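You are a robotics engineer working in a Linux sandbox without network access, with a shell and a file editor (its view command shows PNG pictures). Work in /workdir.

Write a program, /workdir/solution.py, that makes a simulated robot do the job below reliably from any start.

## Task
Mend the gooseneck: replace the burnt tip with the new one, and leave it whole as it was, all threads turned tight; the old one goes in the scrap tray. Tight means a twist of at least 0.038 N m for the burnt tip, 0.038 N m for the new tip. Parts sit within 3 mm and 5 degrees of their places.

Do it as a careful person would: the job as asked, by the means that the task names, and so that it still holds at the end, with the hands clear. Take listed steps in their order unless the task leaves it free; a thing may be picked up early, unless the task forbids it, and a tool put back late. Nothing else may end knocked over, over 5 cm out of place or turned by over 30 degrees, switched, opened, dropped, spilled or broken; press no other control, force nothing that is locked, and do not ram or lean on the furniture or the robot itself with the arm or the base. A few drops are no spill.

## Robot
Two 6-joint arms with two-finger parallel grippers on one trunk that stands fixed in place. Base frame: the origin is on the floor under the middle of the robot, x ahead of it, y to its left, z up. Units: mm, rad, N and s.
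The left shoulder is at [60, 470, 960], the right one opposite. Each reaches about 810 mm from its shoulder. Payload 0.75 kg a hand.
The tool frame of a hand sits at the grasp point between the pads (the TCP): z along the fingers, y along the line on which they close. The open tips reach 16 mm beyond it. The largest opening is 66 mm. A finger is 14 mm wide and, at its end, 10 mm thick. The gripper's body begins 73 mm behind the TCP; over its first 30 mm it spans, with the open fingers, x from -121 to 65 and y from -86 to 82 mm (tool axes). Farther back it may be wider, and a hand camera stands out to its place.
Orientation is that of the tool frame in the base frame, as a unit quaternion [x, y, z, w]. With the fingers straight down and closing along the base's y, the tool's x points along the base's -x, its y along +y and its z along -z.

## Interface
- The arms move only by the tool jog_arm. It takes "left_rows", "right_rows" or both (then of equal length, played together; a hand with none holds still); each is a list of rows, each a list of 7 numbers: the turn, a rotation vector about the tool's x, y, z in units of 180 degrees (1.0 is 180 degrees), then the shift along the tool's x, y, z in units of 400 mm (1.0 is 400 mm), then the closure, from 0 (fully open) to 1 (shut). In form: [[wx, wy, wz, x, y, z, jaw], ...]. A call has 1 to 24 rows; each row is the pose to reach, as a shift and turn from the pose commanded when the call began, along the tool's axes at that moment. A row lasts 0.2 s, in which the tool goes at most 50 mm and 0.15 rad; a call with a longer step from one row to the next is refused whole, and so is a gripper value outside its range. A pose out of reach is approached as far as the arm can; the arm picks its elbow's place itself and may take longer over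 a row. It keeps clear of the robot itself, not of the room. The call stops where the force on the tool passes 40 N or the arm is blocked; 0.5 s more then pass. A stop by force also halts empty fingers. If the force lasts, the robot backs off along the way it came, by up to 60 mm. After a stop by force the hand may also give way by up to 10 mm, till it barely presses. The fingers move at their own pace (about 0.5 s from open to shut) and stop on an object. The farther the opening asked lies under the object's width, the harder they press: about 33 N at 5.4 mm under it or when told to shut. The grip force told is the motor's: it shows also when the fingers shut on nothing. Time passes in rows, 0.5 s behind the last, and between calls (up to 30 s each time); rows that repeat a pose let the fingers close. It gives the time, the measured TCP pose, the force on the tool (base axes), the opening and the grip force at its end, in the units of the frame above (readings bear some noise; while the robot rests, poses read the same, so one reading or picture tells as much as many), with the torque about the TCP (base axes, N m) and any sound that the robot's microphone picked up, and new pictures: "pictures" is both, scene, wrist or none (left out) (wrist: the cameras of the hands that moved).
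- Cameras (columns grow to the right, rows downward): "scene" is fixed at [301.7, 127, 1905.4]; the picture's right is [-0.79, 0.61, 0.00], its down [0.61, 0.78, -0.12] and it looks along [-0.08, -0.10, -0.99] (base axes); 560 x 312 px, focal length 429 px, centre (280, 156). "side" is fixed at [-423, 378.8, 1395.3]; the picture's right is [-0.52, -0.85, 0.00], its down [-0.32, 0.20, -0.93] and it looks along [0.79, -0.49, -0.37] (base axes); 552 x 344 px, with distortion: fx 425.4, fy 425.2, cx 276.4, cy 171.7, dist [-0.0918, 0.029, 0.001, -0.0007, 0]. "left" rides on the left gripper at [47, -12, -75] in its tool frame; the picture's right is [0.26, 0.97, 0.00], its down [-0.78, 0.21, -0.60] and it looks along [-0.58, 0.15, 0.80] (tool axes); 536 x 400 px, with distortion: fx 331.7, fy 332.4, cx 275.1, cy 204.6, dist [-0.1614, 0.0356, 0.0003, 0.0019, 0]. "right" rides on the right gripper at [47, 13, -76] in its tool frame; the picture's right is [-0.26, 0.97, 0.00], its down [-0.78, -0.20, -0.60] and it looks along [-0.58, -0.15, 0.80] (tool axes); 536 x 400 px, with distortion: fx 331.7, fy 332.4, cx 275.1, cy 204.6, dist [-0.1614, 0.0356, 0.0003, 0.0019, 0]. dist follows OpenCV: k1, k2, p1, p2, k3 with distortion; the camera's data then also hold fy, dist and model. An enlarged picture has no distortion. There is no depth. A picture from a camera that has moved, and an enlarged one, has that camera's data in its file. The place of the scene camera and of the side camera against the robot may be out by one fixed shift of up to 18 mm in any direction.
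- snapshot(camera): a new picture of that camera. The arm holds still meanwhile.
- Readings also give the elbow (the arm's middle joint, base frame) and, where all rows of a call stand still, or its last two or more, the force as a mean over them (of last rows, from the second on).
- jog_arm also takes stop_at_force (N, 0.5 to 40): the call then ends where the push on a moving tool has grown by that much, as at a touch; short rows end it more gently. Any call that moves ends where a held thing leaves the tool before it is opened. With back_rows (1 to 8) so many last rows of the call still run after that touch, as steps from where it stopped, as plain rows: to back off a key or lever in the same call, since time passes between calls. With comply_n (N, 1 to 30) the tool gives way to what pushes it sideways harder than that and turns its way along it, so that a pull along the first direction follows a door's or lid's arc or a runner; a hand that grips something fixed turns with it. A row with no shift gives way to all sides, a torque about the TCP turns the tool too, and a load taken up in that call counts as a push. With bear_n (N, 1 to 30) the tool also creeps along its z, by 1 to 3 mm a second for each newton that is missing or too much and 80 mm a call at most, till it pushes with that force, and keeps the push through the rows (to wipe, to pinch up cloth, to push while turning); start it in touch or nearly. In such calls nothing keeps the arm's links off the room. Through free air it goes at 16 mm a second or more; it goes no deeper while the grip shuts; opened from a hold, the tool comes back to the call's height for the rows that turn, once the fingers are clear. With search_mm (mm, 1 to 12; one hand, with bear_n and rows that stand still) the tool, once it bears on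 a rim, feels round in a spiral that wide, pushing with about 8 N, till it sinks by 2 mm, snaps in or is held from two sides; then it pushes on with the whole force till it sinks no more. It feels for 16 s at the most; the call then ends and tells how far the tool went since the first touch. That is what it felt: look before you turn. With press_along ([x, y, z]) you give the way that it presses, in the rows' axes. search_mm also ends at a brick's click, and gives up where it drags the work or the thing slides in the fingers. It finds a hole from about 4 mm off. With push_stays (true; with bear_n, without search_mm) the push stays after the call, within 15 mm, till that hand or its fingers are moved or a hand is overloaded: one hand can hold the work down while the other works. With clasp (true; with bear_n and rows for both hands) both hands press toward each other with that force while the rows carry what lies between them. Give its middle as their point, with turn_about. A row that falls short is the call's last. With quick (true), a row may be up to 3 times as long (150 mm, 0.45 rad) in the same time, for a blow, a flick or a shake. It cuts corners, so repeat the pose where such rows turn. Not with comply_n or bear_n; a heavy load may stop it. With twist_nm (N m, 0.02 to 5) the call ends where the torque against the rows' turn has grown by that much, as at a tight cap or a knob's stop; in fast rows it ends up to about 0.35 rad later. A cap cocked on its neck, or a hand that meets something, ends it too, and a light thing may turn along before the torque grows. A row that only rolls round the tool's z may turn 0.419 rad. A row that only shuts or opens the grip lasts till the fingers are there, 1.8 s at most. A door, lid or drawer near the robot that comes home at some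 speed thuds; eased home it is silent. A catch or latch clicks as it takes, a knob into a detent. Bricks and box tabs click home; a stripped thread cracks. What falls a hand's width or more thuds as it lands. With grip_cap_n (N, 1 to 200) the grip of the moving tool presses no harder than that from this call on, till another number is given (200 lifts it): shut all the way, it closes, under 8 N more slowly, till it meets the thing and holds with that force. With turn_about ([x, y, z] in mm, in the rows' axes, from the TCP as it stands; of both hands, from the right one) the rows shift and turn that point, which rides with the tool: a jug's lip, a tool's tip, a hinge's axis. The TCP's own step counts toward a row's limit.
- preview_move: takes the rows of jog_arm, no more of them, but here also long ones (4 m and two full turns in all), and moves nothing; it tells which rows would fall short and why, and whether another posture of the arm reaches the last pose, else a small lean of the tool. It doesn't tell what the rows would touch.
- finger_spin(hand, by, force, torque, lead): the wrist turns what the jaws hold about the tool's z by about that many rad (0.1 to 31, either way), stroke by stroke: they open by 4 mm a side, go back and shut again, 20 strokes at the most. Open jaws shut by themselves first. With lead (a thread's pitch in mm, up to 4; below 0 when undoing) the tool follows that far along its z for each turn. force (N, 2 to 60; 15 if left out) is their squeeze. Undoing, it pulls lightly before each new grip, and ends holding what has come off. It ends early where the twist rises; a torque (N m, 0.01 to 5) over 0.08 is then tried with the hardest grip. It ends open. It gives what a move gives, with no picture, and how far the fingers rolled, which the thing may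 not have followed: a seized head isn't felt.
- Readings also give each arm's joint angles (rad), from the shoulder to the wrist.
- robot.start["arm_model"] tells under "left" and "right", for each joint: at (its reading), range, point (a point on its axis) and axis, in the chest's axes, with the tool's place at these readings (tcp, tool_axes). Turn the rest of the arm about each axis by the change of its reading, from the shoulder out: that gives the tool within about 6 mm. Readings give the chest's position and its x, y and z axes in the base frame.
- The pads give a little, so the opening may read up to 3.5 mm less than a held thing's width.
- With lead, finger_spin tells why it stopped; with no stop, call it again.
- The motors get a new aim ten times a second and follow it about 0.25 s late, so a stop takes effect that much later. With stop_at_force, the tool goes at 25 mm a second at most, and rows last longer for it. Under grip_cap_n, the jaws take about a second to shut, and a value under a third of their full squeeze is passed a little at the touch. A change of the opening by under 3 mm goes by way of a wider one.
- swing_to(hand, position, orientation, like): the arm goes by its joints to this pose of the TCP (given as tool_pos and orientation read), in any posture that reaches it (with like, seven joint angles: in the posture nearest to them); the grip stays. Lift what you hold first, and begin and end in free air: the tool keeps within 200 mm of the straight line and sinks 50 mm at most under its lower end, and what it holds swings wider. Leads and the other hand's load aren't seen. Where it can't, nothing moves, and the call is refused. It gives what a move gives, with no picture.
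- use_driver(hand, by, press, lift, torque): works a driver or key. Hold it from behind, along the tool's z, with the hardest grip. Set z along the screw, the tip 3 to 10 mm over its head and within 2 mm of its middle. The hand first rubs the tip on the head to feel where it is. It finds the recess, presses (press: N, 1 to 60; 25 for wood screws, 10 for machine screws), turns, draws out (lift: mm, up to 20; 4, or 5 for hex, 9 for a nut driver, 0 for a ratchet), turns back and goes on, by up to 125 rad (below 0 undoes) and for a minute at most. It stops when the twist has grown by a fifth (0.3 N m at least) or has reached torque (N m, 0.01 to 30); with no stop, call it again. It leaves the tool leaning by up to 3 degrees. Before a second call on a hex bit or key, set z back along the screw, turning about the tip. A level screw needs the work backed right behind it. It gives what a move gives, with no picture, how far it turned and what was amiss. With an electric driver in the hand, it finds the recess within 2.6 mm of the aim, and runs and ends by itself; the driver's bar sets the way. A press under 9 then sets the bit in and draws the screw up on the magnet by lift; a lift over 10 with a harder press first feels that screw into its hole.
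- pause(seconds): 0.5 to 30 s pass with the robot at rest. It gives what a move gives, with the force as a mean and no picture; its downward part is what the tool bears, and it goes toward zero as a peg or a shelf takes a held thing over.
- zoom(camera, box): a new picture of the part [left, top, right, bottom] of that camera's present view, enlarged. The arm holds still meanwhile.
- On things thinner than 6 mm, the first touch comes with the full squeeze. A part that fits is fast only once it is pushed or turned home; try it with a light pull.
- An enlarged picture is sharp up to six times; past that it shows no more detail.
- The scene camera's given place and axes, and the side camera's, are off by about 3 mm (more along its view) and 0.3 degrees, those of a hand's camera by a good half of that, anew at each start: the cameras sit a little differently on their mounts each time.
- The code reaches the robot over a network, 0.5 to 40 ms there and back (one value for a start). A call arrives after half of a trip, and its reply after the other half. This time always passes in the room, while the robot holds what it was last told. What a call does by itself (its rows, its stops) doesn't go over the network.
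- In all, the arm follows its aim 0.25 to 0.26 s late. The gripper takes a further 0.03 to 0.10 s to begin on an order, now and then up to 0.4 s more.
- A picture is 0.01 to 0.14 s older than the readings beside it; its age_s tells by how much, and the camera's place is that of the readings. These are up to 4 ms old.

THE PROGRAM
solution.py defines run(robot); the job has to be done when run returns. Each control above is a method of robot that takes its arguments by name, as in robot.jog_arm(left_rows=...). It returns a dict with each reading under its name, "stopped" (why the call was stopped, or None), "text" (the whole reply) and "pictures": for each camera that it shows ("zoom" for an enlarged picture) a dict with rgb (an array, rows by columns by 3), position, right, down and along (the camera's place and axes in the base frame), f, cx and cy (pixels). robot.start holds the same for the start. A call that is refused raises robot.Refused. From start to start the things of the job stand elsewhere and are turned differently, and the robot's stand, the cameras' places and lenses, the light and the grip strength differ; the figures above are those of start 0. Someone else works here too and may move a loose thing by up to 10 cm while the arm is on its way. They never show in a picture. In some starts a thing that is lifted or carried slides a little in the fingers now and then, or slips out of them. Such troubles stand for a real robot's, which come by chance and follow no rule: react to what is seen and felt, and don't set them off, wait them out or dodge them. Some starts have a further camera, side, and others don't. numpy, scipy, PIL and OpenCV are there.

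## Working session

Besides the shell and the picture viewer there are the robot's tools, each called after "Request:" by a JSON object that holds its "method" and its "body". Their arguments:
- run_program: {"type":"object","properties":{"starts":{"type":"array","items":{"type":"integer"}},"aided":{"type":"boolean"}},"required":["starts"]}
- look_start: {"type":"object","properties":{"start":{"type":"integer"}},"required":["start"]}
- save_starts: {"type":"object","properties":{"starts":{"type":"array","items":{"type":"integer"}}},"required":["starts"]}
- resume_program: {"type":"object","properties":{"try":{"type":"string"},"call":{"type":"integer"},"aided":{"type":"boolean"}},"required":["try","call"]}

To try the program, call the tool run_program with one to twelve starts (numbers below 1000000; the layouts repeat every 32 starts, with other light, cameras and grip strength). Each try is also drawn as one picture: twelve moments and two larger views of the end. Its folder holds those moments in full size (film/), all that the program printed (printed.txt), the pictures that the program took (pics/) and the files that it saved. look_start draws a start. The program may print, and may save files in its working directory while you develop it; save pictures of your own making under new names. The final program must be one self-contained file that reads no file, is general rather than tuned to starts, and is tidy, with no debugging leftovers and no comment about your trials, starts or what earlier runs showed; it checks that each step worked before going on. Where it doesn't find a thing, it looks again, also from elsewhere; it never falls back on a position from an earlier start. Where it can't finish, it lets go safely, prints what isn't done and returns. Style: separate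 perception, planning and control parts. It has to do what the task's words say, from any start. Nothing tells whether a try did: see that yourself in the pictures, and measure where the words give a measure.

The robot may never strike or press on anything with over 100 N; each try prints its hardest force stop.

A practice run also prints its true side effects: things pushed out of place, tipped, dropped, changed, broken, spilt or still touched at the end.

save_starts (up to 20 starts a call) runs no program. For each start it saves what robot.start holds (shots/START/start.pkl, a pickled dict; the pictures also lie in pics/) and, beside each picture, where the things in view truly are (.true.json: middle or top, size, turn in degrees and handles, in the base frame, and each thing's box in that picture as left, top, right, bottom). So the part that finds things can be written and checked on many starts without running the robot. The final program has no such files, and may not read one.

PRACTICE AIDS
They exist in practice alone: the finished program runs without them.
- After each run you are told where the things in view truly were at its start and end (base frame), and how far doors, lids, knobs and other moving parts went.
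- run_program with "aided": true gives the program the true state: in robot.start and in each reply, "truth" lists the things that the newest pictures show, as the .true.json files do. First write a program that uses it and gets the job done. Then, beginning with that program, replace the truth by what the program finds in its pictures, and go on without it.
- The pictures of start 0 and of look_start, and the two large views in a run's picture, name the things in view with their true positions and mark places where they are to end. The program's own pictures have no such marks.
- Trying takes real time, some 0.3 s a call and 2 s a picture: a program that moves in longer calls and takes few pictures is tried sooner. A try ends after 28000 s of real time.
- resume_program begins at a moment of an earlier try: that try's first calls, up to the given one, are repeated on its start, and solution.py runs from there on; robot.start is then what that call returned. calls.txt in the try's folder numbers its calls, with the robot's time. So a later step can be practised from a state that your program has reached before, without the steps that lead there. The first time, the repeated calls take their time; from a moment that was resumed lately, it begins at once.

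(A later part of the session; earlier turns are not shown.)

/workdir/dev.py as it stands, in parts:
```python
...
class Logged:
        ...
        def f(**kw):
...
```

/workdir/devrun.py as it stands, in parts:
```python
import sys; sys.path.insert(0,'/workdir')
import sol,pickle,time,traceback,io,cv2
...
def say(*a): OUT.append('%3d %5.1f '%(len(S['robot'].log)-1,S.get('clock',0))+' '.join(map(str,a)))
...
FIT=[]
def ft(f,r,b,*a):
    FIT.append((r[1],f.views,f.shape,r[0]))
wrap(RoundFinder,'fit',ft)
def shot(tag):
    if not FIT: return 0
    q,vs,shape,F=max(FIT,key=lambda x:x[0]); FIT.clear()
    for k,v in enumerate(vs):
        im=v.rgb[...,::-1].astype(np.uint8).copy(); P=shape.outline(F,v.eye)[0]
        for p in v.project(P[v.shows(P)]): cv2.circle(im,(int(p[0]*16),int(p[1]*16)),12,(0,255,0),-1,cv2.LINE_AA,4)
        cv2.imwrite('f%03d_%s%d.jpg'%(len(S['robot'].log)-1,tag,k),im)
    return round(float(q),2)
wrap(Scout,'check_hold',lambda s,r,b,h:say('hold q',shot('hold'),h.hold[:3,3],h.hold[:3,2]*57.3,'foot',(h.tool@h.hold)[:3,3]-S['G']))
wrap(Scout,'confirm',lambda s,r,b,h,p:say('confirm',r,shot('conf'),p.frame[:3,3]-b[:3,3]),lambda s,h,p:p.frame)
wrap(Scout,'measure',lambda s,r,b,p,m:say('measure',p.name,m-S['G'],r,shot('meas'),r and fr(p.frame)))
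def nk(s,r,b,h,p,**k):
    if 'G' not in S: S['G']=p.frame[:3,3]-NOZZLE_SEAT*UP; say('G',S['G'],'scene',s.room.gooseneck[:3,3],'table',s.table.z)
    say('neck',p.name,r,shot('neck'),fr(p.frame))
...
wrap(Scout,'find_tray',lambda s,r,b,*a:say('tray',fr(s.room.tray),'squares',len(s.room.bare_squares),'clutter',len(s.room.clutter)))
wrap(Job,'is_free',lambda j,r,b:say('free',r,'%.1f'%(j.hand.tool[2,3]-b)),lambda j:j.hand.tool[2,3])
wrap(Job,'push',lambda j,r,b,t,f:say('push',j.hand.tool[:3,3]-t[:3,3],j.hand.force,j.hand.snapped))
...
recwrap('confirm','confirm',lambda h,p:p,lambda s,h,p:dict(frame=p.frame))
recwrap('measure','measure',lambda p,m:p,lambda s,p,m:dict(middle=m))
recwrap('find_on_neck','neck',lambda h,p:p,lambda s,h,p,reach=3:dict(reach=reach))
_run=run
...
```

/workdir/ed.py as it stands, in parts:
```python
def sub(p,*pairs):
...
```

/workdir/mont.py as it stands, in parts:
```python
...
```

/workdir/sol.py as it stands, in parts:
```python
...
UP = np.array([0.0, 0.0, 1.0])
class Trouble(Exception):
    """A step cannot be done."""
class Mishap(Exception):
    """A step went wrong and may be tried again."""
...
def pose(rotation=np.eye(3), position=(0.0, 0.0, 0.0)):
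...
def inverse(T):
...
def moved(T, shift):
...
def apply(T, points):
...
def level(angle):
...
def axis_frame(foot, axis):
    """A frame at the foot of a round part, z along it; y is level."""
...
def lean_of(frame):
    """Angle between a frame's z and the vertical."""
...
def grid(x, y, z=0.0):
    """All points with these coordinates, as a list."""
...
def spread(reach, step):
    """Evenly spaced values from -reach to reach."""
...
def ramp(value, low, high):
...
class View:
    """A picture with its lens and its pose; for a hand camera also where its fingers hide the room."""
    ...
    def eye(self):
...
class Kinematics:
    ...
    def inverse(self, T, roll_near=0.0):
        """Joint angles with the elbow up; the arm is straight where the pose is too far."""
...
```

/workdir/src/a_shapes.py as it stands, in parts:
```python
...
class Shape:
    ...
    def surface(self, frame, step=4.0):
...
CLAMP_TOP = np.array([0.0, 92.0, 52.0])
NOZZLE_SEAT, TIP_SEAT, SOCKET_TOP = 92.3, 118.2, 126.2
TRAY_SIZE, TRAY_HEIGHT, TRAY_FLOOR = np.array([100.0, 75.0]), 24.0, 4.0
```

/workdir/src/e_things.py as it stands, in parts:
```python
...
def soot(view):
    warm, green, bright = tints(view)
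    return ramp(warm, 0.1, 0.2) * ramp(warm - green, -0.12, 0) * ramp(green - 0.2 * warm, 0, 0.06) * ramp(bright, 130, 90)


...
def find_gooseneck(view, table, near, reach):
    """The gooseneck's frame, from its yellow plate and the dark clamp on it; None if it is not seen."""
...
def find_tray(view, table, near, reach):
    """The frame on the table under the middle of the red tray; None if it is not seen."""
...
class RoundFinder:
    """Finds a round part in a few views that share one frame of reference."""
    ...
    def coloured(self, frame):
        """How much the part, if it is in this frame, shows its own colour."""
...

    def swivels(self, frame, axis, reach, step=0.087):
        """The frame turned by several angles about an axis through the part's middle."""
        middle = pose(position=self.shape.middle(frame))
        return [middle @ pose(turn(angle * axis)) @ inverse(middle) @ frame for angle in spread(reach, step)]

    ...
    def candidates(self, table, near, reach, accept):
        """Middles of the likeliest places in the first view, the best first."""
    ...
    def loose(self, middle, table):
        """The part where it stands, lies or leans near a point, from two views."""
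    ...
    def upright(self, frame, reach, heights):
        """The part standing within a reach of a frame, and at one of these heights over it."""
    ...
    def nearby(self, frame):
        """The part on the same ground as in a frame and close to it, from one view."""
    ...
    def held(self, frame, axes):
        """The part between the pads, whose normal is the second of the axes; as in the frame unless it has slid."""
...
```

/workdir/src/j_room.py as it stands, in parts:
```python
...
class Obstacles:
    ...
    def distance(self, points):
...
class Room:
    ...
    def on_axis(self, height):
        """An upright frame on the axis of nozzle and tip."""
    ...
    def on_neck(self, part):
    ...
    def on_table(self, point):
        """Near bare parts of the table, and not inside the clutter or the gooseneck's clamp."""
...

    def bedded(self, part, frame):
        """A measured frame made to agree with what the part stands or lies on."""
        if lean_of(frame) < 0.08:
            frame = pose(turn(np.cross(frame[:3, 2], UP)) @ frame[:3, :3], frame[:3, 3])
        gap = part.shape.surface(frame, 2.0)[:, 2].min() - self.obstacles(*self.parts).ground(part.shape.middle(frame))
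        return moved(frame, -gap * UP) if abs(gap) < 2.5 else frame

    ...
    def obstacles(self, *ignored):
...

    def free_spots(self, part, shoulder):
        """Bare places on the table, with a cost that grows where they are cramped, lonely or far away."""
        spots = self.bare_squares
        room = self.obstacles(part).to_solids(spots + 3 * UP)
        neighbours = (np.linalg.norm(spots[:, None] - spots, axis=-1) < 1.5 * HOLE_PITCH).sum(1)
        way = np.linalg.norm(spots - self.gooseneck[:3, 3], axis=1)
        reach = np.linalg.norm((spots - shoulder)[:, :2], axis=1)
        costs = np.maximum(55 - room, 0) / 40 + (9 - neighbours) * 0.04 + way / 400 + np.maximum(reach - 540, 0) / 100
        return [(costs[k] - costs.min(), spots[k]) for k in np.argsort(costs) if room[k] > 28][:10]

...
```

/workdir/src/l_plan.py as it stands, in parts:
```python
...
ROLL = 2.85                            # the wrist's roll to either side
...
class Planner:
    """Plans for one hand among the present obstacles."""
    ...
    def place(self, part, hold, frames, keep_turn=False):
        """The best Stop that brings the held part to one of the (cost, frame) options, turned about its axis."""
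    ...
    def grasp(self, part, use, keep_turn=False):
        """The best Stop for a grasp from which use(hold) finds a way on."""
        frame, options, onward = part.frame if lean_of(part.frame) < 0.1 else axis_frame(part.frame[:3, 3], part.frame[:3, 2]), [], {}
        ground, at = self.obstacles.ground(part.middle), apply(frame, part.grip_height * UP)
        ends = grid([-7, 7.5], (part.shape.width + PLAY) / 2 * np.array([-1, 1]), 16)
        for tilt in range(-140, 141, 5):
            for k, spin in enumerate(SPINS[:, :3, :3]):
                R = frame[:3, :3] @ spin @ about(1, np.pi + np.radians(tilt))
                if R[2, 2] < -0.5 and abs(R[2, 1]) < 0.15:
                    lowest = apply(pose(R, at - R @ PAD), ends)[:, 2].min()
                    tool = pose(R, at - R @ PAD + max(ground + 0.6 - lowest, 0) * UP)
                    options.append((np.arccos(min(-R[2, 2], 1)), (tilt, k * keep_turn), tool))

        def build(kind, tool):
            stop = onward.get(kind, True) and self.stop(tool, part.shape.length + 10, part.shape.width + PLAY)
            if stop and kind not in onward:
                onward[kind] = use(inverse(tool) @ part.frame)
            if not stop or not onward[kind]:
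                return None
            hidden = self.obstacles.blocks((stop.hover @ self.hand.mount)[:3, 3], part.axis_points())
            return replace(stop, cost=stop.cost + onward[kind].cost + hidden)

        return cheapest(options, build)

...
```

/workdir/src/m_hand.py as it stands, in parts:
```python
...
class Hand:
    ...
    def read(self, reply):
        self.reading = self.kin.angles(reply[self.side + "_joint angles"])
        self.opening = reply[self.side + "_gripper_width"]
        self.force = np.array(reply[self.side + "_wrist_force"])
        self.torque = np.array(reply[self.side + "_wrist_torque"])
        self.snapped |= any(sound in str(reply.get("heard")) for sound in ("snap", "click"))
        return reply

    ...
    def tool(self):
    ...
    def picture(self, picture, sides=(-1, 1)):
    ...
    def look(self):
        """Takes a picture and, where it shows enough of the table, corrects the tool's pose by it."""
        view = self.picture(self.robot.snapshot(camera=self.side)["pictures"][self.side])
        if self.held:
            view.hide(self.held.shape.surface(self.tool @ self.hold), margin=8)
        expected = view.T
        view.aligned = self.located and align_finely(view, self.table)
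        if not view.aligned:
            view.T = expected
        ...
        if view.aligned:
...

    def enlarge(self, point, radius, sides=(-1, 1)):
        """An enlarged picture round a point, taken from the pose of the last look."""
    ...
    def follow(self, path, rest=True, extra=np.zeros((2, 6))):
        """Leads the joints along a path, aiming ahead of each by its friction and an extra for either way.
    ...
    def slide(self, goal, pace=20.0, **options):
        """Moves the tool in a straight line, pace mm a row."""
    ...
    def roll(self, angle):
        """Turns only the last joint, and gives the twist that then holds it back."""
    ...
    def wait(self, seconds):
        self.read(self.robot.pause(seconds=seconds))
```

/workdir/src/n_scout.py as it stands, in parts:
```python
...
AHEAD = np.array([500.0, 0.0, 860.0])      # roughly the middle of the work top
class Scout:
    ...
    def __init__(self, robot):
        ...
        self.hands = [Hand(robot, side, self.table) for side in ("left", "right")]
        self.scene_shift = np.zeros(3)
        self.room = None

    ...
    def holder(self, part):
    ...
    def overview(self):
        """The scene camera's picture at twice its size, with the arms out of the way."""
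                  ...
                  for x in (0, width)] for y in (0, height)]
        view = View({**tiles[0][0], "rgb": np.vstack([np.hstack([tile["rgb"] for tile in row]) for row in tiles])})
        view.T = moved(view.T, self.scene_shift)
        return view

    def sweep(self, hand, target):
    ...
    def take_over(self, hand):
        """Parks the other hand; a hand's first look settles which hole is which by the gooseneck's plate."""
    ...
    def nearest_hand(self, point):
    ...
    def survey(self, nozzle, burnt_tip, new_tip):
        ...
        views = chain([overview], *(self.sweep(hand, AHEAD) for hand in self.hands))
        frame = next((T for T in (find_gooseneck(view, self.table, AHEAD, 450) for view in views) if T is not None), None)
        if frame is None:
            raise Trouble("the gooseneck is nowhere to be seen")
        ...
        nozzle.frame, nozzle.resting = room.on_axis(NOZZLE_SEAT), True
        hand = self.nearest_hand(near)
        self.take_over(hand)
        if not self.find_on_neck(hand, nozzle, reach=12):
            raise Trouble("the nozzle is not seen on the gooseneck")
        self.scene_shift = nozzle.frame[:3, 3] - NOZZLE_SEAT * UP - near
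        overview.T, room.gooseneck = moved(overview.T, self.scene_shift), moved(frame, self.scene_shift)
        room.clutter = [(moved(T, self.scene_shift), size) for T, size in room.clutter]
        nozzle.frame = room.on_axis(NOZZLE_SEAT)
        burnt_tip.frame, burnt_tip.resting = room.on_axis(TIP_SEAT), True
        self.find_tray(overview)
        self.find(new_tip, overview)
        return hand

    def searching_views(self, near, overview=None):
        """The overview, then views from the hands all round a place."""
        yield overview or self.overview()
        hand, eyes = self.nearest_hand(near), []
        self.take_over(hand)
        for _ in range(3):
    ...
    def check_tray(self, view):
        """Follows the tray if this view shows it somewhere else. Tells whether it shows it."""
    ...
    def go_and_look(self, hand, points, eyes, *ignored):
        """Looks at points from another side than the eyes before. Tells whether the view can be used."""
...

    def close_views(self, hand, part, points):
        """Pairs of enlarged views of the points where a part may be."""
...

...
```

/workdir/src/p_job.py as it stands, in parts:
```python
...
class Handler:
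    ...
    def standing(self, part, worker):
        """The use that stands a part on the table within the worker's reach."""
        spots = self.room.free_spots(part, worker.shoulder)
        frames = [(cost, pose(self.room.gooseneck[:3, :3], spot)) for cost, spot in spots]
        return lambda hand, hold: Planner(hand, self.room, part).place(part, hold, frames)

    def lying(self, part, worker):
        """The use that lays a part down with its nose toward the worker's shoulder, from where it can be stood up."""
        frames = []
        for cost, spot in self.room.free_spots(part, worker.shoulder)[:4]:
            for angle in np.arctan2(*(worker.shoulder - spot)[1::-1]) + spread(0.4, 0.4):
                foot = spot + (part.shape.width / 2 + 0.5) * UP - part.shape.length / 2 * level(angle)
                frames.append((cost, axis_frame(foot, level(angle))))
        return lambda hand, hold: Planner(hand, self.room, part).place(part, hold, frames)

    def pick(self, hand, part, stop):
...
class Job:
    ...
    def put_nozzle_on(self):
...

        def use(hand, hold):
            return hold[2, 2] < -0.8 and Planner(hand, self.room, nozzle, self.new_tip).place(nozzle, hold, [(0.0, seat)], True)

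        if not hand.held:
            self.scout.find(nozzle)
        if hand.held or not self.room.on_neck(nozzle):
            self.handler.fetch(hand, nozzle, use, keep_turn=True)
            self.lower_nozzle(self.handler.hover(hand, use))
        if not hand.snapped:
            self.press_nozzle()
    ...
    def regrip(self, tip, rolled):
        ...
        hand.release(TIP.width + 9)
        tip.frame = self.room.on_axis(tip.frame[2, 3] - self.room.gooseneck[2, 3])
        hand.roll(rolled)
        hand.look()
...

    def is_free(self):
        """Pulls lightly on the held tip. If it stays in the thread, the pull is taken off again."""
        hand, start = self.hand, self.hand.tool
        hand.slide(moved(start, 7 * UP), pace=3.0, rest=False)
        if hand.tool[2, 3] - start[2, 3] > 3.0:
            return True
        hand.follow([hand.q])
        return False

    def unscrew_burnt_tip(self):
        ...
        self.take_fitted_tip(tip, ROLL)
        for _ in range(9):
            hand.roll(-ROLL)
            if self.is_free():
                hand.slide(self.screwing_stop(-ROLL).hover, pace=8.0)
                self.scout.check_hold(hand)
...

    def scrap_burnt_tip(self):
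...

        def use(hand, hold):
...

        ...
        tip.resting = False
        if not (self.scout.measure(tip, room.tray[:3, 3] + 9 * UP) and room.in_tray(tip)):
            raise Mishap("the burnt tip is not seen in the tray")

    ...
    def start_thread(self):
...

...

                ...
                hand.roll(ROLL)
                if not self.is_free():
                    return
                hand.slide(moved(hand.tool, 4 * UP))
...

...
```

```bash
cd /workdir; cat > /tmp/e1.py <<'E'
import sys; sys.path.insert(0,'/workdir')
from ed import sub
sub('src/e_things.py',
('''    return ramp(warm, 0.1, 0.2) * ramp(warm - green, -0.12, 0) * ramp(green - 0.2 * warm, 0, 0.06) * ramp(bright, 130, 90)
''','''    brown = ramp(warm, 0.1, 0.2) * ramp(warm - green, -0.12, 0) * ramp(green - 0.2 * warm, 0, 0.06)
    return brown * ramp(bright, 130, 90)
'''),
('''    def swivels(self''','''    def proves(self, fit):
        return fit.share > 0.56 and self.coloured(fit.frame) > 0.3

    def swivels(self'''))
sub('src/m_hand.py',
('''        self.opening = reply[self.side + "_gripper_width"]
''','''        self.read_place = np.array(reply[self.side + "_tool_pos"])
        self.opening = reply[self.side + "_gripper_width"]
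'''),
('''        view = self.picture(self.robot.snapshot(camera=self.side)["pictures"][self.side])
''','''        self.come_to_rest()
        view = self.picture(self.robot.snapshot(camera=self.side)["pictures"][self.side])
'''),
('''        self.read(self.robot.pause(seconds=seconds))
''','''        self.read(self.robot.pause(seconds=seconds))

    def come_to_rest(self):
        """Waits while the arm still creeps."""
        for _ in range(8):
            before = self.read_place
            self.wait(0.5)
            if np.linalg.norm(self.read_place - before) < 0.25:
                return
'''))
s=open('/workdir/src/n_scout.py').read()
i=s.index('    def close_views(self')
s=s[:i]+'''    def close_finders(self, hand, part, points, radius):
        """Finders on pairs of enlarged views of the points where a part may be."""
        eyes, views = [], []
        for _ in range(4):
            if self.go_and_look(hand, points, eyes, part):
                views.append(hand.enlarge(points.mean(0), radius))
                if len(views) > 1:
                    yield RoundFinder(views[-2:], part.shape, part.colour)

    def find_on_neck(self, hand, part, reach=3, heights=None):
        """Measures a part that sits on the gooseneck, at any depth. Tells whether it is there."""
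        seat, length = self.room.on_axis(part.seat), part.shape.length
        points = apply(seat, grid(0, 0, np.linspace(0.5, 1.2, 4) * length))
        for finder in islice(self.close_finders(hand, part, points, 0.55 * length + 12), 2):
            fit = finder.upright(seat, reach, heights or np.arange(-1.5, 0.4 * length, 1.5))
            if finder.proves(fit):
                part.frame, part.resting = fit.frame, True
                return True
        return False

    def find(self, part, overview=None):
        """Searches for a part whose place is not known."""
        room = self.room
        if part.resting or self.holder(part):
            return
        near = room.gooseneck[:3, 3] if part.frame is None else np.r_[part.middle[:2], self.table.z]
        if part.frame is not None and room.on_neck(part) and self.find_on_neck(self.nearest_hand(near), part):
            return

        def possible(point):
            refuted_here = any(np.linalg.norm((point - other)[:2]) < 10 for other in refuted)
            return room.on_table(point) and not room.taken(point) and not refuted_here

        for first_view in (overview, None):
            refuted = []
            for view in self.searching_views(near, first_view):
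                for middle in RoundFinder([view], part.shape, part.colour).candidates(self.table, near, 400, possible)[:2]:
                    if possible(middle) and self.measure(part, middle):
                        return
                    refuted.append(middle)
        raise Trouble(f"the {part.name} is nowhere to be seen")

    def measure(self, part, middle, reach=12):
        """Measures a part that may rest within a reach of a point. Tells whether it is there."""
        hand, length = self.nearest_hand(middle), part.shape.length
        self.take_over(hand)
        points = np.r_[middle[:2], self.table.z + 13] + length / 4 * np.r_[np.eye(3), -np.eye(2, 3)]
        points = points[self.room.obstacles(part).distance(points) > 3]
        for finder in islice(self.close_finders(hand, part, points, 0.55 * length + reach), 2) if len(points) else ():
            self.check_tray(hand.last_view)
            fit = finder.loose(middle, self.table)
            if finder.proves(fit) and not self.room.taken(part.shape.middle(fit.frame)):
                part.frame, part.resting = self.room.bedded(part, fit.frame), True
                return True
        return False

    def confirm(self, hand, part):
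        """Measures a part again from the hand that hovers over it. Tells whether it is still there."""
        hand.look()
        finder = RoundFinder([hand.enlarge(part.middle, 0.55 * part.shape.length + 6)], part.shape, part.colour)
        fit = finder.nearby(part.frame)
        part.resting = finder.proves(fit)
        if part.resting:
            part.frame = fit.frame
        return part.resting

    def check_hold(self, hand):
        """Corrects the tool's pose by the table and measures how the held part sits in the fingers."""
        hand.look()
        part, frame, near_finger = hand.held, hand.tool @ hand.hold, np.sign(hand.mount[1, 3])
        view = hand.enlarge(part.shape.middle(frame), 0.5 * part.shape.length + 4, [near_finger])
        fit = RoundFinder([view], part.shape, part.colour).held(frame, hand.tool[:3, :3])
        if fit.share > 0.4:
            hand.hold = inverse(hand.tool) @ fit.frame
'''
open('/workdir/src/n_scout.py','w').write(s)
sub('src/n_scout.py',
('''        self.scene_shift = np.zeros(3)
''',''),
('''        view = View({**tiles[0][0], "rgb": np.vstack([np.hstack([tile["rgb"] for tile in row]) for row in tiles])})
        view.T = moved(view.T, self.scene_shift)
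        return view
''','''        return View({**tiles[0][0], "rgb": np.vstack([np.hstack([tile["rgb"] for tile in row]) for row in tiles])})
'''),
('''        frame = next((T for T in (find_gooseneck(view, self.table, AHEAD, 450) for view in views) if T is not None), None)
''','''        frames = (find_gooseneck(view, self.table, AHEAD, 450) for view in views)
        frame = next((frame for frame in frames if frame is not None), None)
'''),
('''        hand = self.nearest_hand(near)
        self.take_over(hand)
        if not self.find_on_neck(hand, nozzle, reach=12):
            raise Trouble("the nozzle is not seen on the gooseneck")
        self.scene_shift = nozzle.frame[:3, 3] - NOZZLE_SEAT * UP - near
        overview.T, room.gooseneck = moved(overview.T, self.scene_shift), moved(frame, self.scene_shift)
        room.clutter = [(moved(T, self.scene_shift), size) for T, size in room.clutter]
        nozzle.frame = room.on_axis(NOZZLE_SEAT)
        burnt_tip.frame, burnt_tip.resting = room.on_axis(TIP_SEAT), True
        self.find_tray(overview)
''','''        self.find_tray(overview)
        hand = min(self.hands, key=lambda hand: np.linalg.norm(0.9 * near + 0.1 * room.tray[:3, 3] - hand.shoulder))
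        self.take_over(hand)
        if not self.find_on_neck(hand, nozzle, reach=12, heights=[0.0]):
            raise Mishap("the nozzle is not seen on the gooseneck")
        room.gooseneck = pose(frame[:3, :3], np.r_[nozzle.frame[:2, 3], self.table.z])
        nozzle.frame = room.on_axis(NOZZLE_SEAT)
        burnt_tip.frame, burnt_tip.resting = room.on_axis(TIP_SEAT), True
'''))
sub('src/j_room.py',
('''    def bedded(self''','''    def taken(self, point):
        """Whether a part is known to rest at a point."""
        return any(part.resting and np.linalg.norm((point - part.middle)[:2]) < 10 for part in self.parts)

    def bedded(self'''),
('''    def free_spots(self, part, shoulder):
        """Bare places on the table, with a cost that grows where they are cramped, lonely or far away."""
''','''    def free_spots(self, part, shoulders):
        """Bare places on the table, with a cost that grows where they are cramped, lonely or far away."""
'''),
('''        reach = np.linalg.norm((spots - shoulder)[:, :2], axis=1)
''','''        reach = np.max([np.linalg.norm((spots - shoulder)[:, :2], axis=1) for shoulder in shoulders], 0)
'''))
sub('src/p_job.py',
('''        spots = self.room.free_spots(part, worker.shoulder)
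        frames = [(cost, pose(self.room.gooseneck[:3, :3], spot)) for cost, spot in spots]
        return lambda hand, hold: Planner(hand, self.room, part).place(part, hold, frames)
''','''        def use(hand, hold):
            spots = self.room.free_spots(part, [hand.shoulder, worker.shoulder])
            frames = [(cost, pose(self.room.gooseneck[:3, :3], spot)) for cost, spot in spots]
            return Planner(hand, self.room, part).place(part, hold, frames)
        return use
'''),
('''        frames = []
        for cost, spot in self.room.free_spots(part, worker.shoulder)[:4]:
            for angle in np.arctan2(*(worker.shoulder - spot)[1::-1]) + spread(0.4, 0.4):
                foot = spot + (part.shape.width / 2 + 0.5) * UP - part.shape.length / 2 * level(angle)
                frames.append((cost, axis_frame(foot, level(angle))))
        return lambda hand, hold: Planner(hand, self.room, part).place(part, hold, frames)
''','''        def use(hand, hold):
            frames = []
            for cost, spot in self.room.free_spots(part, [hand.shoulder, worker.shoulder])[:4]:
                for angle in np.arctan2(*(worker.shoulder - spot)[1::-1]) + spread(0.4, 0.4):
                    foot = spot + (part.shape.width / 2 + 0.5) * UP - part.shape.length / 2 * level(angle)
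                    frames.append((cost, axis_frame(foot, level(angle))))
            return Planner(hand, self.room, part).place(part, hold, frames)
        return use
'''),
('''        tip.frame = self.room.on_axis(tip.frame[2, 3] - self.room.gooseneck[2, 3])
''','''        tip.frame = self.room.on_axis(np.clip(tip.frame[2, 3] - self.room.table.z, TIP_SEAT, TIP_SEAT + THREAD))
'''),
('''    def is_free(self):
        """Pulls lightly on the held tip. If it stays in the thread, the pull is taken off again."""
        hand, start = self.hand, self.hand.tool
        hand.slide(moved(start, 7 * UP), pace=3.0, rest=False)
        if hand.tool[2, 3] - start[2, 3] > 3.0:
            return True
        hand.follow([hand.q])
        return False
''','''    def is_free(self, force):
        """Pulls on the held tip with about this force. If it stays in the thread, the pull is taken off again."""
        hand, start = self.hand, self.hand.tool
        for pull in range(3, 12, 2):
            hand.slide(moved(start, pull * UP), pace=3.0, rest=False)
            rise = hand.tool[2, 3] - start[2, 3]
            if hand.force[2] < -force and rise < 0.6 * pull:
                break
            if rise > max(4.0, 0.6 * pull):
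                return True
        hand.follow([hand.q])
        return False
'''),
('''        for _ in range(9):
            hand.roll(-ROLL)
            if self.is_free():
''','''        for stroke in range(9):
            hand.roll(-ROLL)
            if self.is_free(5 + stroke):
'''),
('''                if not self.is_free():
''','''                if not self.is_free(9):
'''),
('''self.scout.measure(tip, room.tray[:3, 3] + 9 * UP)''','''self.scout.measure(tip, room.tray[:3, 3] + 9 * UP, reach=35)'''))
sub('src/a_shapes.py',('''NOZZLE_SEAT, TIP_SEAT, SOCKET_TOP = 92.3, 118.2, 126.2
''','''NOZZLE_SEAT, TIP_SEAT, SOCKET_TOP, THREAD = 92.3, 118.2, 126.2, 4.5
'''))
sub('src/l_plan.py',
('''        frame, options, onward = part.frame if lean_of(part.frame) < 0.1 else axis_frame(part.frame[:3, 3], part.frame[:3, 2]), [], {}
        ground, at = self.obstacles.ground(part.middle), apply(frame, part.grip_height * UP)
''','''        frame = part.frame if lean_of(part.frame) < 0.1 else axis_frame(part.frame[:3, 3], part.frame[:3, 2])
        ground = min(self.obstacles.ground(part.middle), part.shape.surface(frame)[:, 2].min())
        at, options, onward = apply(frame, part.grip_height * UP), [], {}
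'''))
sub('devrun.py',
('FIT.append((r[1],f.views,f.shape,r[0]))','FIT.append((r.share,f.views,f.shape,r.frame,f))'),
('q,vs,shape,F=max(FIT,key=lambda x:x[0]); FIT.clear()','q,vs,shape,F,fd=max(FIT,key=lambda x:x[0]); FIT.clear()'),
("    return round(float(q),2)","    return '%.2f/%.2f'%(q,fd.coloured(F))"),
("lambda s,r,b,p,m:say('measure'","lambda s,r,b,p,m,**k:say('measure'"),
("S['G']=p.frame[:3,3]-NOZZLE_SEAT*UP;","S['G']=np.r_[p.frame[:2,3],s.table.z];"),
("lambda j,r,b:say('free',r,'%.1f'%(j.hand.tool[2,3]-b)),lambda j:j.hand.tool[2,3])","lambda j,r,b,f:say('free',r,'%.1f'%(j.hand.tool[2,3]-b[0]),[round(x[2][j.hand.side+'_wrist_force'][2]) for x in S['robot'].log[b[1]:]]),lambda j,f:(j.hand.tool[2,3],len(S['robot'].log)))"),
("lambda s,p,m:dict(middle=m)","lambda s,p,m,**k:dict(middle=m)"),
("lambda s,h,p,reach=3:dict(reach=reach)","lambda s,h,p,reach=3,**k:dict(reach=reach)"),
)
E
python3 /tmp/e1.py && python3 build.py && python3 -c "import devrun" && cat t_meas.py t_plan.py t_scrap.py
```

```text
from t_r import *
pat=sys.argv[1] if len(sys.argv)>1 else '0[2-9]*'
for kind in sys.argv[2:] or ('measure','confirm','neck'):
  for r in recs(kind,pat):
    shape,col,_,seat=KIND[r['part']]; vs=views(r); t0=time.time(); finder=RoundFinder(vs,shape,col)
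    if kind=='measure': f=finder.loose(r['middle'],r['table'])
    elif kind=='confirm': f=finder.nearby(r['frame'])
    else:
        G=r['G'].copy(); G[2,3]=r['table'].z; f=finder.upright(moved(G,seat*UP),r['reach'],[0] if r['reach']>5 else np.arange(-1,.4*shape.length,1.5))
    F=f.frame
    for k,v in enumerate(vs): draw(v,shape,[F],r['name']+'_%d'%k)
    e=shape.middle(F)-r['true'] if r['true'] is not None else np.full(3,99.)
    cs=[RoundFinder(vs,shape,c).coloured(F) for c in (steel,soot,copper)]
    print(kind[:4],r['name'],r['part'][:3],'q%.2f'%f.share,'col %.2f %.2f %.2f'%tuple(cs),e,'tilt %.0f/%s'%(np.degrees(lean_of(F)),r['tilt']), '<<<' if np.linalg.norm(e)>2.5 else '')
  print('t %.1f'%(time.time()-t0))
from t_data import *
import sys,time
class R: pass
def setup(i):
    r=R(); r.start=pickle.load(open(f'shots/{i}/start.pkl','rb')); t=truth(i); tb=Table(850.,np.zeros(2),0.)
    sc=Scout.__new__(Scout); sc.hands=[]
    for s in('left','right'):
        h=Hand.__new__(Hand); h.side=s; h.kin=Kinematics(r.start,s); h.errors=np.zeros(9); h.reading=PARKED; h.opening=66; h.located=True; h.held=None
        h.mount=inverse(h.kin.forward(h.kin.angles(r.start[s+'_joint angles'])))@View(r.start['pictures'][s]).T; sc.hands.append(h)
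    G=pose(position=np.r_[t['push-on nozzle']['centre'][:2],850]); j=Job.__new__(Job)
    j.nozzle=Part("nozzle",NOZZLE,steel,NOZZLE_SEAT,30.,moved(G,92*UP),True); j.burnt_tip=Part("b",TIP,soot,TIP_SEAT,21.,moved(G,118*UP),True)
    c=np.array(t['new tip']['centre']); ax={6:level(0.3),11:level(0),22:level(.14),17:unit([0,-1,.13])}.get(i,UP)
    if i==6: ax=level(float(os.environ.get('A6',0)))
    j.new_tip=Part("n",TIP,copper,TIP_SEAT,21.,axis_frame(c-18.15*ax,ax),True)
    sq=grid(np.arange(275,520,50),np.arange(G[1,3]-125,400,50),850)
    room=Room(tb,G,sq,[(pose(about(2,.09),G[:3,3]+[210,50,0]),np.array([30,266.]))],[j.nozzle,j.burnt_tip,j.new_tip])
    if 'scrap tray' in t: room.tray=pose(about(2,np.radians(t['scrap tray']['yaw'])),np.r_[t['scrap tray']['centre'][:2],850])
    room.bare_squares=sq[room.obstacles().to_solids(sq+2*UP)>22]
    j.new_tip.frame=room.bedded(j.new_tip,j.new_tip.frame)
    sc.room=j.room=room; j.scout=sc; j.hand=sc.nearest_hand(G[:3,3]); j.handler=Handler(sc); return j
def desc(s): return 'NONE' if not s else 'c%.1f l%.0f r%.1f'%(s.cost,180-np.degrees(lean_of(s.tool)),s.joints[5])
if __name__=='__main__':
  for i in map(int,sys.argv[1:]) if sys.argv[1:] else range(32):
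    j=setup(i); h=j.hand; room=j.room; N=j.nozzle; T=j.new_tip; t0=time.time(); o=[i,h.side[0]]
    st=lambda h,p:partial(j.handler.standing(p,j.hand),h)
    g=Planner(h,room,N,j.burnt_tip).grasp(N,st(h,N)); hold=inverse(g.tool)@N.frame; p=st(h,N)(hold); N.frame=p.tool@hold
    o+=['noz',desc(g),'spot',(N.frame[:2,3]-room.gooseneck[:2,3]).astype(int),'screw l%.1f'%(180-np.degrees(lean_of(j.screwing_stop(0).tool)))]
    room.parts=[N,T]; hp=[x for x in j.scout.hands if x is not h][0]
    use=lambda hold: hold[2,2]<-np.cos(.07) and j.screwing_stop(0)
    la=lambda h2:partial(j.handler.lying(T,h),h2)
    for nm,hh,goal in (('use',h,use),('stand',h,st(h,T)),('hstand',hp,st(hp,T)),('lay',h,la(h)),('hlay',hp,la(hp))):
        g=Planner(hh,room,T).grasp(T,goal)
        if g: o+=['tip',nm,desc(g),'->',desc(goal(inverse(g.tool)@T.frame))]; break
    else: o+=['TIP FAILS']
    print(*o,'%.1fs'%(time.time()-t0),flush=True)
from t_plan import *
for i in (2,3,5,16,20,25):
    j=setup(i); h=j.hand; room=j.room; tip=j.burnt_tip; j.nozzle.resting=False; tip.resting=False
    o=[]
    for z in (21,24,28):
        hold=pose(about(1,np.pi),[0,0,z]); frames=[]; t0=time.time()
        s=Planner(h, room, tip).place(tip, hold, room.tray_places()); o.append(desc(s)+(' z%.0f'%((s.tool@hold)[2,3]-854) if s else '')+' %.1fs'%(time.time()-t0))
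    print(i,int(np.linalg.norm((room.tray[:3,3]-h.shoulder)[:2])),*o,sep=' | ')
```

```bash
cd /workdir; mkdir -p v/r; python3 t_meas.py 2>&1 | cut -c1-110
```

```text
meas 64_20 new q0.88 col 0.00 0.40 0.98 [ 0.4 -0.5  0.2] tilt 0/0 
meas 70_20 new q0.83 col 0.00 0.25 0.94 [ 0.2 -0.5 -0.3] tilt 90/90 
meas 70_116 bur q0.86 col 0.03 0.98 0.06 [-0.1 -0.7 -0.2] tilt 90/90 
meas 70_116 bur q0.75 col 0.02 1.00 0.06 [-0.  -0.9 -0. ] tilt 90/90 
meas 74_20 new q0.86 col 0.05 0.01 0.96 [-0.2  0.4  0. ] tilt 0/0 
meas 74_129 bur q0.85 col 0.02 0.98 0.17 [ 0.4 -0.5 -0.1] tilt 90/90 
meas 74_358 new q0.90 col 0.01 0.12 0.94 [-0.3 -0.6 -0. ] tilt 90/90 
meas 74_377 new q0.89 col 0.00 0.04 0.59 [-0.3 -1.1 -0.2] tilt 90/90 
meas 80_20 new q0.84 col 0.00 0.83 0.89 [ 0.  -0.8 -0.3] tilt 0/0 
meas 81_23 new q0.88 col 0.02 0.19 0.71 [ 0.1 -0.5  0.2] tilt 83/83 
meas 81_23 new q0.81 col 0.04 0.04 0.70 [ 0.2 -0.4  0.2] tilt 83/83 
meas 81_35 new q0.19 col 0.00 0.15 0.00 [162.3 131.7   7.2] tilt 91/83 <<<
meas 81_35 new q0.30 col 0.09 0.17 0.00 [158.  139.6   8.7] tilt 83/83 <<<
meas 81_49 new q0.38 col 0.00 0.00 0.00 [139.6 174.9   1.6] tilt 86/83 <<<
meas 81_49 new q0.52 col 0.00 0.00 0.00 [139.7 173.3   4.2] tilt 92/83 <<<
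meas 81_144 bur q0.71 col 0.07 0.54 0.00 [-0.2  0.3 -0.4] tilt 90/90 
meas 81_144 bur q0.78 col 0.29 0.43 0.00 [-0.2  0.4 -0.6] tilt 90/90 
meas 81_157 bur q0.87 col 0.01 0.33 0.75 [ -98.  -146.9   -2.3] tilt 83/90 <<<
meas 81_193 bur q0.80 col 0.06 0.61 0.00 [-0.9 -0.2 -0.2] tilt 90/90 
meas 89_21 new q0.73 col 0.00 0.44 0.98 [-0.4  0.7  2.2] tilt 2/0 
meas 89_71 noz q0.18 col 0.70 0.00 0.00 [-356.9  139.5   -4.3] tilt 98/90 <<<
meas 89_71 noz q0.45 col 0.95 0.00 0.00 [-344.6  126.4   11.2] tilt 90/90 <<<
meas 89_81 noz q0.16 col 0.98 0.00 0.00 [-348.4   58.7   -1.4] tilt 93/90 <<<
meas 89_81 noz q0.33 col 0.42 0.00 0.00 [-348.8   32.8   -1.7] tilt 90/90 <<<
meas 89_92 noz q0.77 col 0.80 0.02 0.00 [ 0.6 -1.  -0.7] tilt 90/90 
meas 89_165 bur q0.73 col 0.25 0.64 0.00 [ 0.7 -0.  -0.2] tilt 90/90 
meas 89_246 new q0.83 col 0.00 0.72 0.94 [-0.1  0.3  0.2] tilt 91/90 
t 2.8
conf 64_24 noz q0.98 col 0.95 0.02 0.00 [ 0.3 -0.7 -0.4] tilt 0/0 
conf 70_24 noz q0.85 col 0.75 0.08 0.00 [-0.  -1.   1.1] tilt 0/0 
conf 70_122 new q0.89 col 0.00 0.06 0.62 [ 1.  -3.6 -0.3] tilt 90/90 <<<
conf 70_151 new q0.98 col 0.00 0.59 0.98 [ 0.8 -0.6  0.2] tilt 0/0 
conf 70_230 noz q0.92 col 0.89 0.00 0.00 [ 0.5 -0.1  0.6] tilt 0/0 
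conf 74_24 noz q0.92 col 0.85 0.07 0.01 [ 0.1 -0.1 -0.3] tilt 0/0 
conf 74_134 new q0.91 col 0.00 0.00 0.96 [-0.3  0.3  0. ] tilt 1/0 
conf 74_155 new q0.93 col 0.02 0.14 0.93 [-0.  -1.2  0.1] tilt 0/0 
conf 74_234 new q0.93 col 0.02 0.22 0.93 [-0.3 -0.5  0.1] tilt 0/0 
conf 74_313 new q0.94 col 0.01 0.04 0.93 [-0.8 -0.3  0.6] tilt 0/0 
conf 74_344 new q0.35 col 0.12 0.05 0.63 [-11.5   3.    9.2] tilt 4/90 <<<
conf 74_363 new q0.32 col 0.01 0.00 0.00 [10.9 75.2  0.1] tilt 90/90 <<<
conf 80_25 noz q0.98 col 0.93 0.04 0.00 [ 0.  -0.1 -0.4] tilt 0/0 
conf 81_53 noz q0.90 col 0.87 0.03 0.00 [ 0.4  0.2 -0.3] tilt 0/0 
conf 81_162 bur q0.86 col 0.08 0.24 0.67 [ -97.6 -146.2   -1.7] tilt 83/90 <<<
conf 81_198 new q0.31 col 0.00 0.00 0.00 [55.4 -7.5  1. ] tilt 98/90 <<<
conf 89_25 noz q0.24 col 0.91 0.05 0.00 [-0.8 -0.5  3.8] tilt 0/0 <<<
conf 89_38 noz q0.92 col 0.91 0.05 0.00 [ 0.3  0.6 -0.2] tilt 0/0 
conf 89_169 new q0.91 col 0.00 0.83 0.61 [1.  1.2 1.2] tilt 0/0 
conf 89_204 new q0.95 col 0.00 0.75 0.94 [1.4 0.8 0.2] tilt 1/0 
conf 89_232 new q0.39 col 0.01 0.29 0.83 [-9.3 -4.7  1.8] tilt 0/90 <<<
conf 89_250 new q0.83 col 0.00 0.33 0.99 [-0.7 -0.1  0.4] tilt 90/90 
conf 89_275 new q0.92 col 0.00 0.40 0.92 [ 0.3 -0.5  0.7] tilt 90/90 
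conf 89_301 new q0.94 col 0.01 0.75 0.96 [-0.5 -0.   0.7] tilt 0/0 
t 0.3
neck 64_14 noz q0.90 col 0.97 0.02 0.00 [ 0.1  0.1 -0.9] tilt 0/0 
neck 70_14 noz q0.76 col 0.95 0.05 0.00 [0.2 0.1 1.1] tilt 0/0 
neck 70_226 new q0.84 col 0.00 0.61 0.96 [ 0.7 -0.4  0.2] tilt 1/0 
neck 70_264 noz q0.94 col 0.95 0.05 0.02 [ 0.3 -0.5 -0.2] tilt 1/0 
neck 74_14 noz q0.96 col 0.93 0.01 0.00 [ 0.   0.  -0.3] tilt 0/0 
neck 74_79 bur q0.85 col 0.03 0.95 0.15 [ 0.1 -0.   0.8] tilt 0/0 
neck 80_14 noz q0.93 col 0.96 0.02 0.00 [ 0.  -0.  -0.4] tilt 0/0 
neck 81_14 noz q0.94 col 0.95 0.03 0.00 [ 0.   0.  -0.3] tilt 0/0 
neck 89_14 noz q0.65 col 0.96 0.10 0.00 [ 0.  -0.   0.7] tilt 0/0 
neck 89_34 noz q0.73 col 0.96 0.01 0.00 [-0.1 -0.1 -0.1] tilt 0/0 
neck 89_389 new q0.66 col 0.00 0.42 0.98 [0.8 0.6 0.2] tilt 1/0 
t 0.7
```

```bash
cd /workdir; grep -v "look\|settle" runs/020_start74/trace.txt | sed -n '/screw_new/,$p' | cut -c1-170 | head -75
```

```text
129 187.7 == screw_new_tip_in real 229
129 187.7 pick right new tip [-30.1  32.4   8. ] ax[-0.   0.  57.3] lean 20 cost 1.1 [ 0.8  0.   2.  -0.3  0.8  0.9]
134 198.2 confirm True 0.93 [ 1.1 -0.2 -2.1]
140 205.8 shut new tip 8.7 hold [ 7.7  0.  25.5] [-19.5  -0.  -53.9]
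144 211.7 hold q 0.97 [ 8.  -0.4 24.1] [-21.1  -0.2 -53.3] foot [124.5 -26.4  48.2]
147 214.2 hold q 1.0 [ 8.  -0.5 24.1] [-21.2  -0.2 -53.2] foot [124.8 -24.9   5.2]
150 218.5 release [124.3 -24.9  -0.6] ax[ 0.2 -0.1 57.3] F [-0.4 -1.  -0.7]
151 220.6 pick right new tip [124.3 -24.9   0. ] ax[ 0.  -0.  57.3] lean -0 cost 0.0 [0.4 0.5 1.2 0.  1.4 0.1]
155 223.8 confirm True 0.93 [-0.4 -0.3  0. ]
163 233.6 shut new tip 8.5 hold [ 0.3  0.  27.3] [  0.   -0.  -57.3]
168 242.8 hold q 0.67 [-2.2 -0.1 34.9] [  2.    0.2 -57.3] foot [  0.2   1.3 156. ]
171 245.1 hold q 0.58 [-1.  -0.2 34.4] [  0.3   0.6 -57.3] foot [  2.7   1.2 131. ]
176 254.4 roll 7/-0.01 at [  0.7   0.4 150.9] F [1.6 0.8 1.8]
177 255.6 free True 8.2
179 260.4 roll -10/0.02 at [  1.8   0.4 164.9] F [-1.4 -1.1 -0.9]
182 261.7 hold q 0.57 [-7.8 -0.2 34.6] [ 21.9   0.5 -53. ] foot [ -7.   -1.2 131.5]
187 271.5 roll 10/0.00 at [ 10.6  -2.  150.1] F [ 1.  -0.6  1. ]
188 272.6 free True 9.1
190 277.4 roll -8/0.02 at [ 12.   -2.1 165.1] F [-0.1  0.7  0.3]
193 278.7 hold q 0.63 [-2.5 -0.3 36.5] [  1.5   0.7 -57.3] foot [  5.9   0.2 131.4]
198 288.2 roll 7/-0.03 at [  2.8   0.7 152.9] F [2.4 0.8 3.3]
199 289.3 free True 9.4
201 294.1 roll -8/-0.02 at [  3.3   0.8 168.1] F [-2.6 -1.8 -1.8]
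204 295.5 hold q 0.61 [-4.   1.4 47.1] [  4.1  -4.7 -57. ] foot [  0.   -1.2 121.7]
209 305.2 roll 4/0.00 at [  3.3   3.5 162.9] F [ 0.3 -0.1  1.2]
210 306.3 free True 7.8
212 311.2 roll -4/0.01 at [  5.1   5.3 175.5] F [3.9 2.2 2.3]
212 311.2 PRINT Trying again, since the new tip's thread does not take.
218 321.8 hold q 0.5 [-3.9  0.3 40. ] [ -3.7  -1.1 -57.2] foot [126.2 -27.4  53.1]
221 324.6 hold q 0.71 [ 0.1  0.5 28.6] [  0.7  -2.  -57.3] foot [119.4 -28.9  55.9]
224 327.1 hold q 0.85 [ 1.   0.5 28.3] [ -3.   -1.7 -57.2] foot [123.6 -26.1  45. ]
227 329.8 hold q 0.98 [-1.4 -0.6 28.9] [  0.1   0.  -57.3] foot [127.8 -26.2   3. ]
229 332.7 release [124.1 -26.4  -1.8] ax[ 0.2  0.1 57.3] F [ 0.9  0.7 -0.1]
230 334.9 pick right new tip [124.1 -26.4   0.1] ax[ 0.   0.  57.3] lean -0 cost 0.0 [ 0.4  0.5  1.2 -0.   1.4  0.1]
234 337.0 confirm True 0.93 [-1.4 -0.1  0. ]
240 344.2 shut new tip 8.7 hold [ 0.   0.  26.6] [  0.2   0.  -57.3]
245 353.4 hold q 0.68 [-0.7 -0.2 33.6] [ -2.9   0.7 -57.2] foot [  1.1  -0.7 156.8]
248 355.9 hold q 0.65 [ 0.5 -0.1 36.4] [ -6.2   0.5 -57. ] foot [  2.9   0.6 130.2]
252 364.3 roll 7/0.03 at [ -0.    1.5 151.9] F [2.8 0.2 4.1]
253 365.4 free True 8.2
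255 370.2 roll -7/-0.03 at [  0.2   2.3 165.3] F [-1.3 -1.8 -0.8]
258 371.5 hold q 0.54 [ 4.6 -0.6 29.9] [-18.4   1.9 -54.2] foot [  4.6   2.5 139.8]
266 385.3 roll 4/-0.01 at [ -4.7  -1.5 153.1] F [-1.3  0.  -0.9]
267 386.4 free True 7.7
269 391.4 roll -10/-0.01 at [ -3.8  -1.4 167. ] F [1.2 0.7 0.7]
272 392.7 hold q 0.55 [ 6.6 -0.1 27.9] [-25.7   0.1 -51.2] foot [  2.    1.2 134.3]
275 399.8 roll 12/0.09 at [ -3.7  -1.3 152.3] F [ 1.6  0.1 14.6]
276 400.9 free True 8.4
278 405.8 roll -8/0.01 at [ -3.    0.8 167.1] F [-1.2 -1.5 -1.6]
281 407.3 hold q 0.49 [ 7.7  0.6 39.4] [-11.6  -1.  -56.1] foot [  2.5   0.6 120.8]
287 418.1 roll 2/-0.02 at [ -7.5  -0.6 153.8] F [-0.4 -1.   0.7]
288 419.2 free True 8.5
290 424.1 roll -7/0.00 at [ -6.7   0.4 167.5] F [-1.2 -1.1 -0.5]
290 424.1 PRINT Trying again, since the new tip's thread does not take.
296 434.1 hold q 0.73 [ 1.2  0.8 26.5] [  1.3  -1.5 -57.3] foot [128.8 -21.3  59.6]
299 436.9 hold q 0.85 [ 1.9  0.9 26.1] [ -1.8  -1.4 -57.3] foot [125.  -26.3  47. ]
302 439.5 hold q 0.89 [ 2.1  0.9 25.8] [ -1.5  -1.2 -57.3] foot [125.9 -26.6   5.2]
308 448.0 release [125.9 -25.    0.8] ax[-0.3 -0.2 57.3] F [-7.  -2.8  0.1]
309 450.1 pick right new tip [125.9 -25.   -0. ] ax[-0.  -0.  57.3] lean -0 cost 0.0 [0.4 0.6 1.2 0.  1.4 0.1]
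313 452.3 confirm True 0.93 [ 2.4 -1.3  0.1]
322 463.5 shut new tip 8.6 hold [ 0.4 -0.  28.7] [ -0.    0.  -57.3]
327 472.5 hold q 0.6 [-4.  -0.2 35.7] [ 14.3   0.4 -55.5] foot [ -2.7  -0.1 153.7]
327 472.5 PRINT Trying again, since the new tip sits crooked in the fingers.
333 484.7 hold q 0.63 [-5.4 -1.  39.2] [ 14.8   1.  -55.3] foot [125.9 -25.4  42.6]
336 487.2 hold q 0.52 [-5.7 -1.1 39.6] [ 15.2   1.  -55.3] foot [124.1 -25.8   3.4]
339 491.7 release [124.8 -27.8  -3.8] ax[ 0.3  0.2 57.3] F [-5.9 -2.1 -0.7]
340 493.8 pick right new tip [124.8 -27.8  -3.8] ax[ 0.   0.  57.3] lean -0 cost 0.0 [ 0.4  0.5  1.2 -0.   1.4  0.1]
344 497.5 confirm False 0.37 [0. 0. 0.]
344 497.5 PRINT Trying again, since the new tip has been moved.
358 515.9 measure new tip [144.7 -28.2  18.3] True 0.85 [126.2 -24.7   5.4] ax[ 51.7 -24.7  -0.4]
358 515.9 pick right new tip [126.2 -24.7   5.4] ax[ 51.7 -24.7  -0.4] lean 0 cost 0.1 [ 0.3  0.6  1.1  0.   1.4 -2.3]
363 529.2 confirm False 0.23 [0. 0. 0.]
363 529.2 PRINT Trying again, since the new tip has been moved.
377 547.3 measure new tip [ 123.5 -107.     5.3] True 0.63 [ 142.  -119.8    5.8] ax[-48.7  30.2  -1.1]
377 547.3 PRINT Stopped, since the new tip lies where it cannot be grasped. Not done: screwing the new tip in, putting the nozzle on.
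```

```bash
cd /workdir; ls runs/020_start89 | tr '\n' ' '; grep -v "look\|settle" runs/020_start89/trace.txt | cut -c1-150 | sed -n '1,40p'; python3 mont.py v/a.png 3 0.9 runs/020_start89/f092_meas0.jpg runs/020_start89/f092_meas1.jpg start0/pics/000_side.png
```

```text
calls.txt f014_neck0.jpg f014_neck1.jpg f021_meas0.jpg f021_meas1.jpg f025_conf0.jpg f034_neck0.jpg f034_neck1.jpg f038_conf0.jpg f048_hold0.jpg f071_meas0.jpg f071_meas1.jpg f081_meas0.jpg f081_meas1.jpg f092_meas0.jpg f092_meas1.jpg f147_hold0.jpg f151_hold0.jpg f154_hold0.jpg f165_meas0.jpg f165_meas1.jpg f169_conf0.jpg f182_hold0.jpg f185_hold0.jpg f188_hold0.jpg f204_conf0.jpg f213_hold0.jpg f216_hold0.jpg f219_hold0.jpg f232_conf0.jpg f246_meas0.jpg f246_meas1.jpg f250_conf0.jpg f260_hold0.jpg f263_hold0.jpg f275_conf0.jpg f288_hold0.jpg f291_hold0.jpg f301_conf0.jpg f314_hold0.jpg f317_hold0.jpg f389_neck0.jpg f389_neck1.jpg film film.png log.pkl pics printed.txt rec.pkl solution.py trace.txt   0   0.0 == survey real 2
 14  18.3 G [347.6 -55.8 857. ] scene [352.  -56.5 853. ] table 853.039322158768
 14  18.3 neck nozzle True 0.65 [ 0.   0.  92.3] ax[ 0.1 -0.1 57.3]
 14  18.3 tray [ 92. 143.  -4.] ax[ 0.   0.  57.3] squares 22 clutter 1
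 21  28.5 measure new tip [-14.1 139.4  14.2] True 0.7 [-10.8 140.1  -4. ] ax[-0.  -0.  57.3]
 21  28.5 == take_nozzle_off real 53
 21  28.5 pick right nozzle [ 0.   0.  92.3] ax[ 0.   0.  57.3] lean 5 cost 0.7 [ 1.   0.5  0.8  0.   1.7 -0.1]
 25  36.2 confirm False 0.15 [0. 0. 0.]
 25  36.2 PRINT Trying again, since the nozzle has been moved.
 34  47.8 neck nozzle True 0.73 [-0.1 -0.3 88.3] ax[ 0.1  0.2 57.3]
 34  47.8 pick right nozzle [-0.1 -0.3 88.3] ax[ 0.1  0.2 57.3] lean 5 cost 0.7 [ 1.   0.5  0.8  0.   1.7 -0.1]
 38  54.4 confirm True 0.91 [ 0.4  0.9 -0. ]
 45  63.6 shut nozzle 23.5 hold [ 3.5  0.  48.8] [ -4.9  -0.  -57.1]
 46  66.3 !! pop None
 48  66.3 hold q 0.94 [ 2.4  0.2 50.5] [ -3.4  -0.1 -57.2] foot [  1.    1.4 113.3]
 50  72.2 !! thud stopped in row 11 (right hand): the held thing left the tool; the commanded pose is now the measured one
 50  72.2 PRINT Trying again, since the right arm was stopped: stopped in row 11 (right hand): the held thing left the tool; the commanded pose is now
 52  75.6 release [124.2 -76.6  68.1] ax[ 0.4  0.3 57.3] F [5.9 4.5 1.5]
 71 107.2 measure nozzle [-136.1  236.1    8. ] False 0.17 False
 81 122.7 measure nozzle [-136.1  161.3    8. ] False 0.42 False
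 92 146.5 measure nozzle [182.2  79.7   8. ] True 0.77 [197.2 109.6   8.1] ax[-24.  -52.   -0.1]
 92 146.5 == unscrew_burnt_tip real 198
105 167.3 shut burnt tip 8.9 hold [ 0.8 -0.  30.2] [  0.1   0.  -57.3]
106 170.8 roll -4/-0.02 at [ -1.1   0.4 149.5] F [-1.2 -0.5  5.8]
108 173.3 free False 0.6
109 174.3 release [ -0.6   0.8 119.9] ax[ 0.5  0.3 57.3] F [0.6 0.7 0.8]
110 177.8 roll 4/-0.02 at [ -1.4  -0.  149.2] F [-3.4 -4.5 -3. ]
114 181.6 shut burnt tip 8.8 hold [-0.8 -0.  27.7] [  0.3   0.  -57.3]
115 185.1 roll -7/-0.01 at [  0.3   0.5 148.8] F [-1.7 -2.6 -0.6]
117 187.6 free False -0.4
118 188.5 release [ -0.4   0.  120.7] ax[ 0.5  0.5 57.3] F [-2.7 -4.6 -2.9]
119 192.1 roll 8/-0.01 at [  0.9   1.5 148.4] F [-0.3 -1.2 -0.4]
124 197.3 shut burnt tip 8.8 hold [-0.6 -0.  26.3] [  0.2  -0.  -57.3]
125 201.0 roll -7/-0.02 at [  0.2   0.4 148.2] F [1.8 2.5 3.3]
127 203.4 free False 0.0
128 204.7 release [ -0.3  -0.  121.9] ax[ 0.5  0.4 57.3] F [-3.8 -4.8 -3. ]
129 208.2 roll 4/-0.01 at [  0.6   0.9 148.8] F [0.8 1.3 0.7]
135 214.6 shut burnt tip 8.4 hold [ 0.5 -0.  24.6] [ -0.    0.  -57.3]
136 218.2 roll -7/0.02 at [  0.2   0.2 147. ] F [-2.1 -3.8  0. ]
138 220.7 free False 0.8
```

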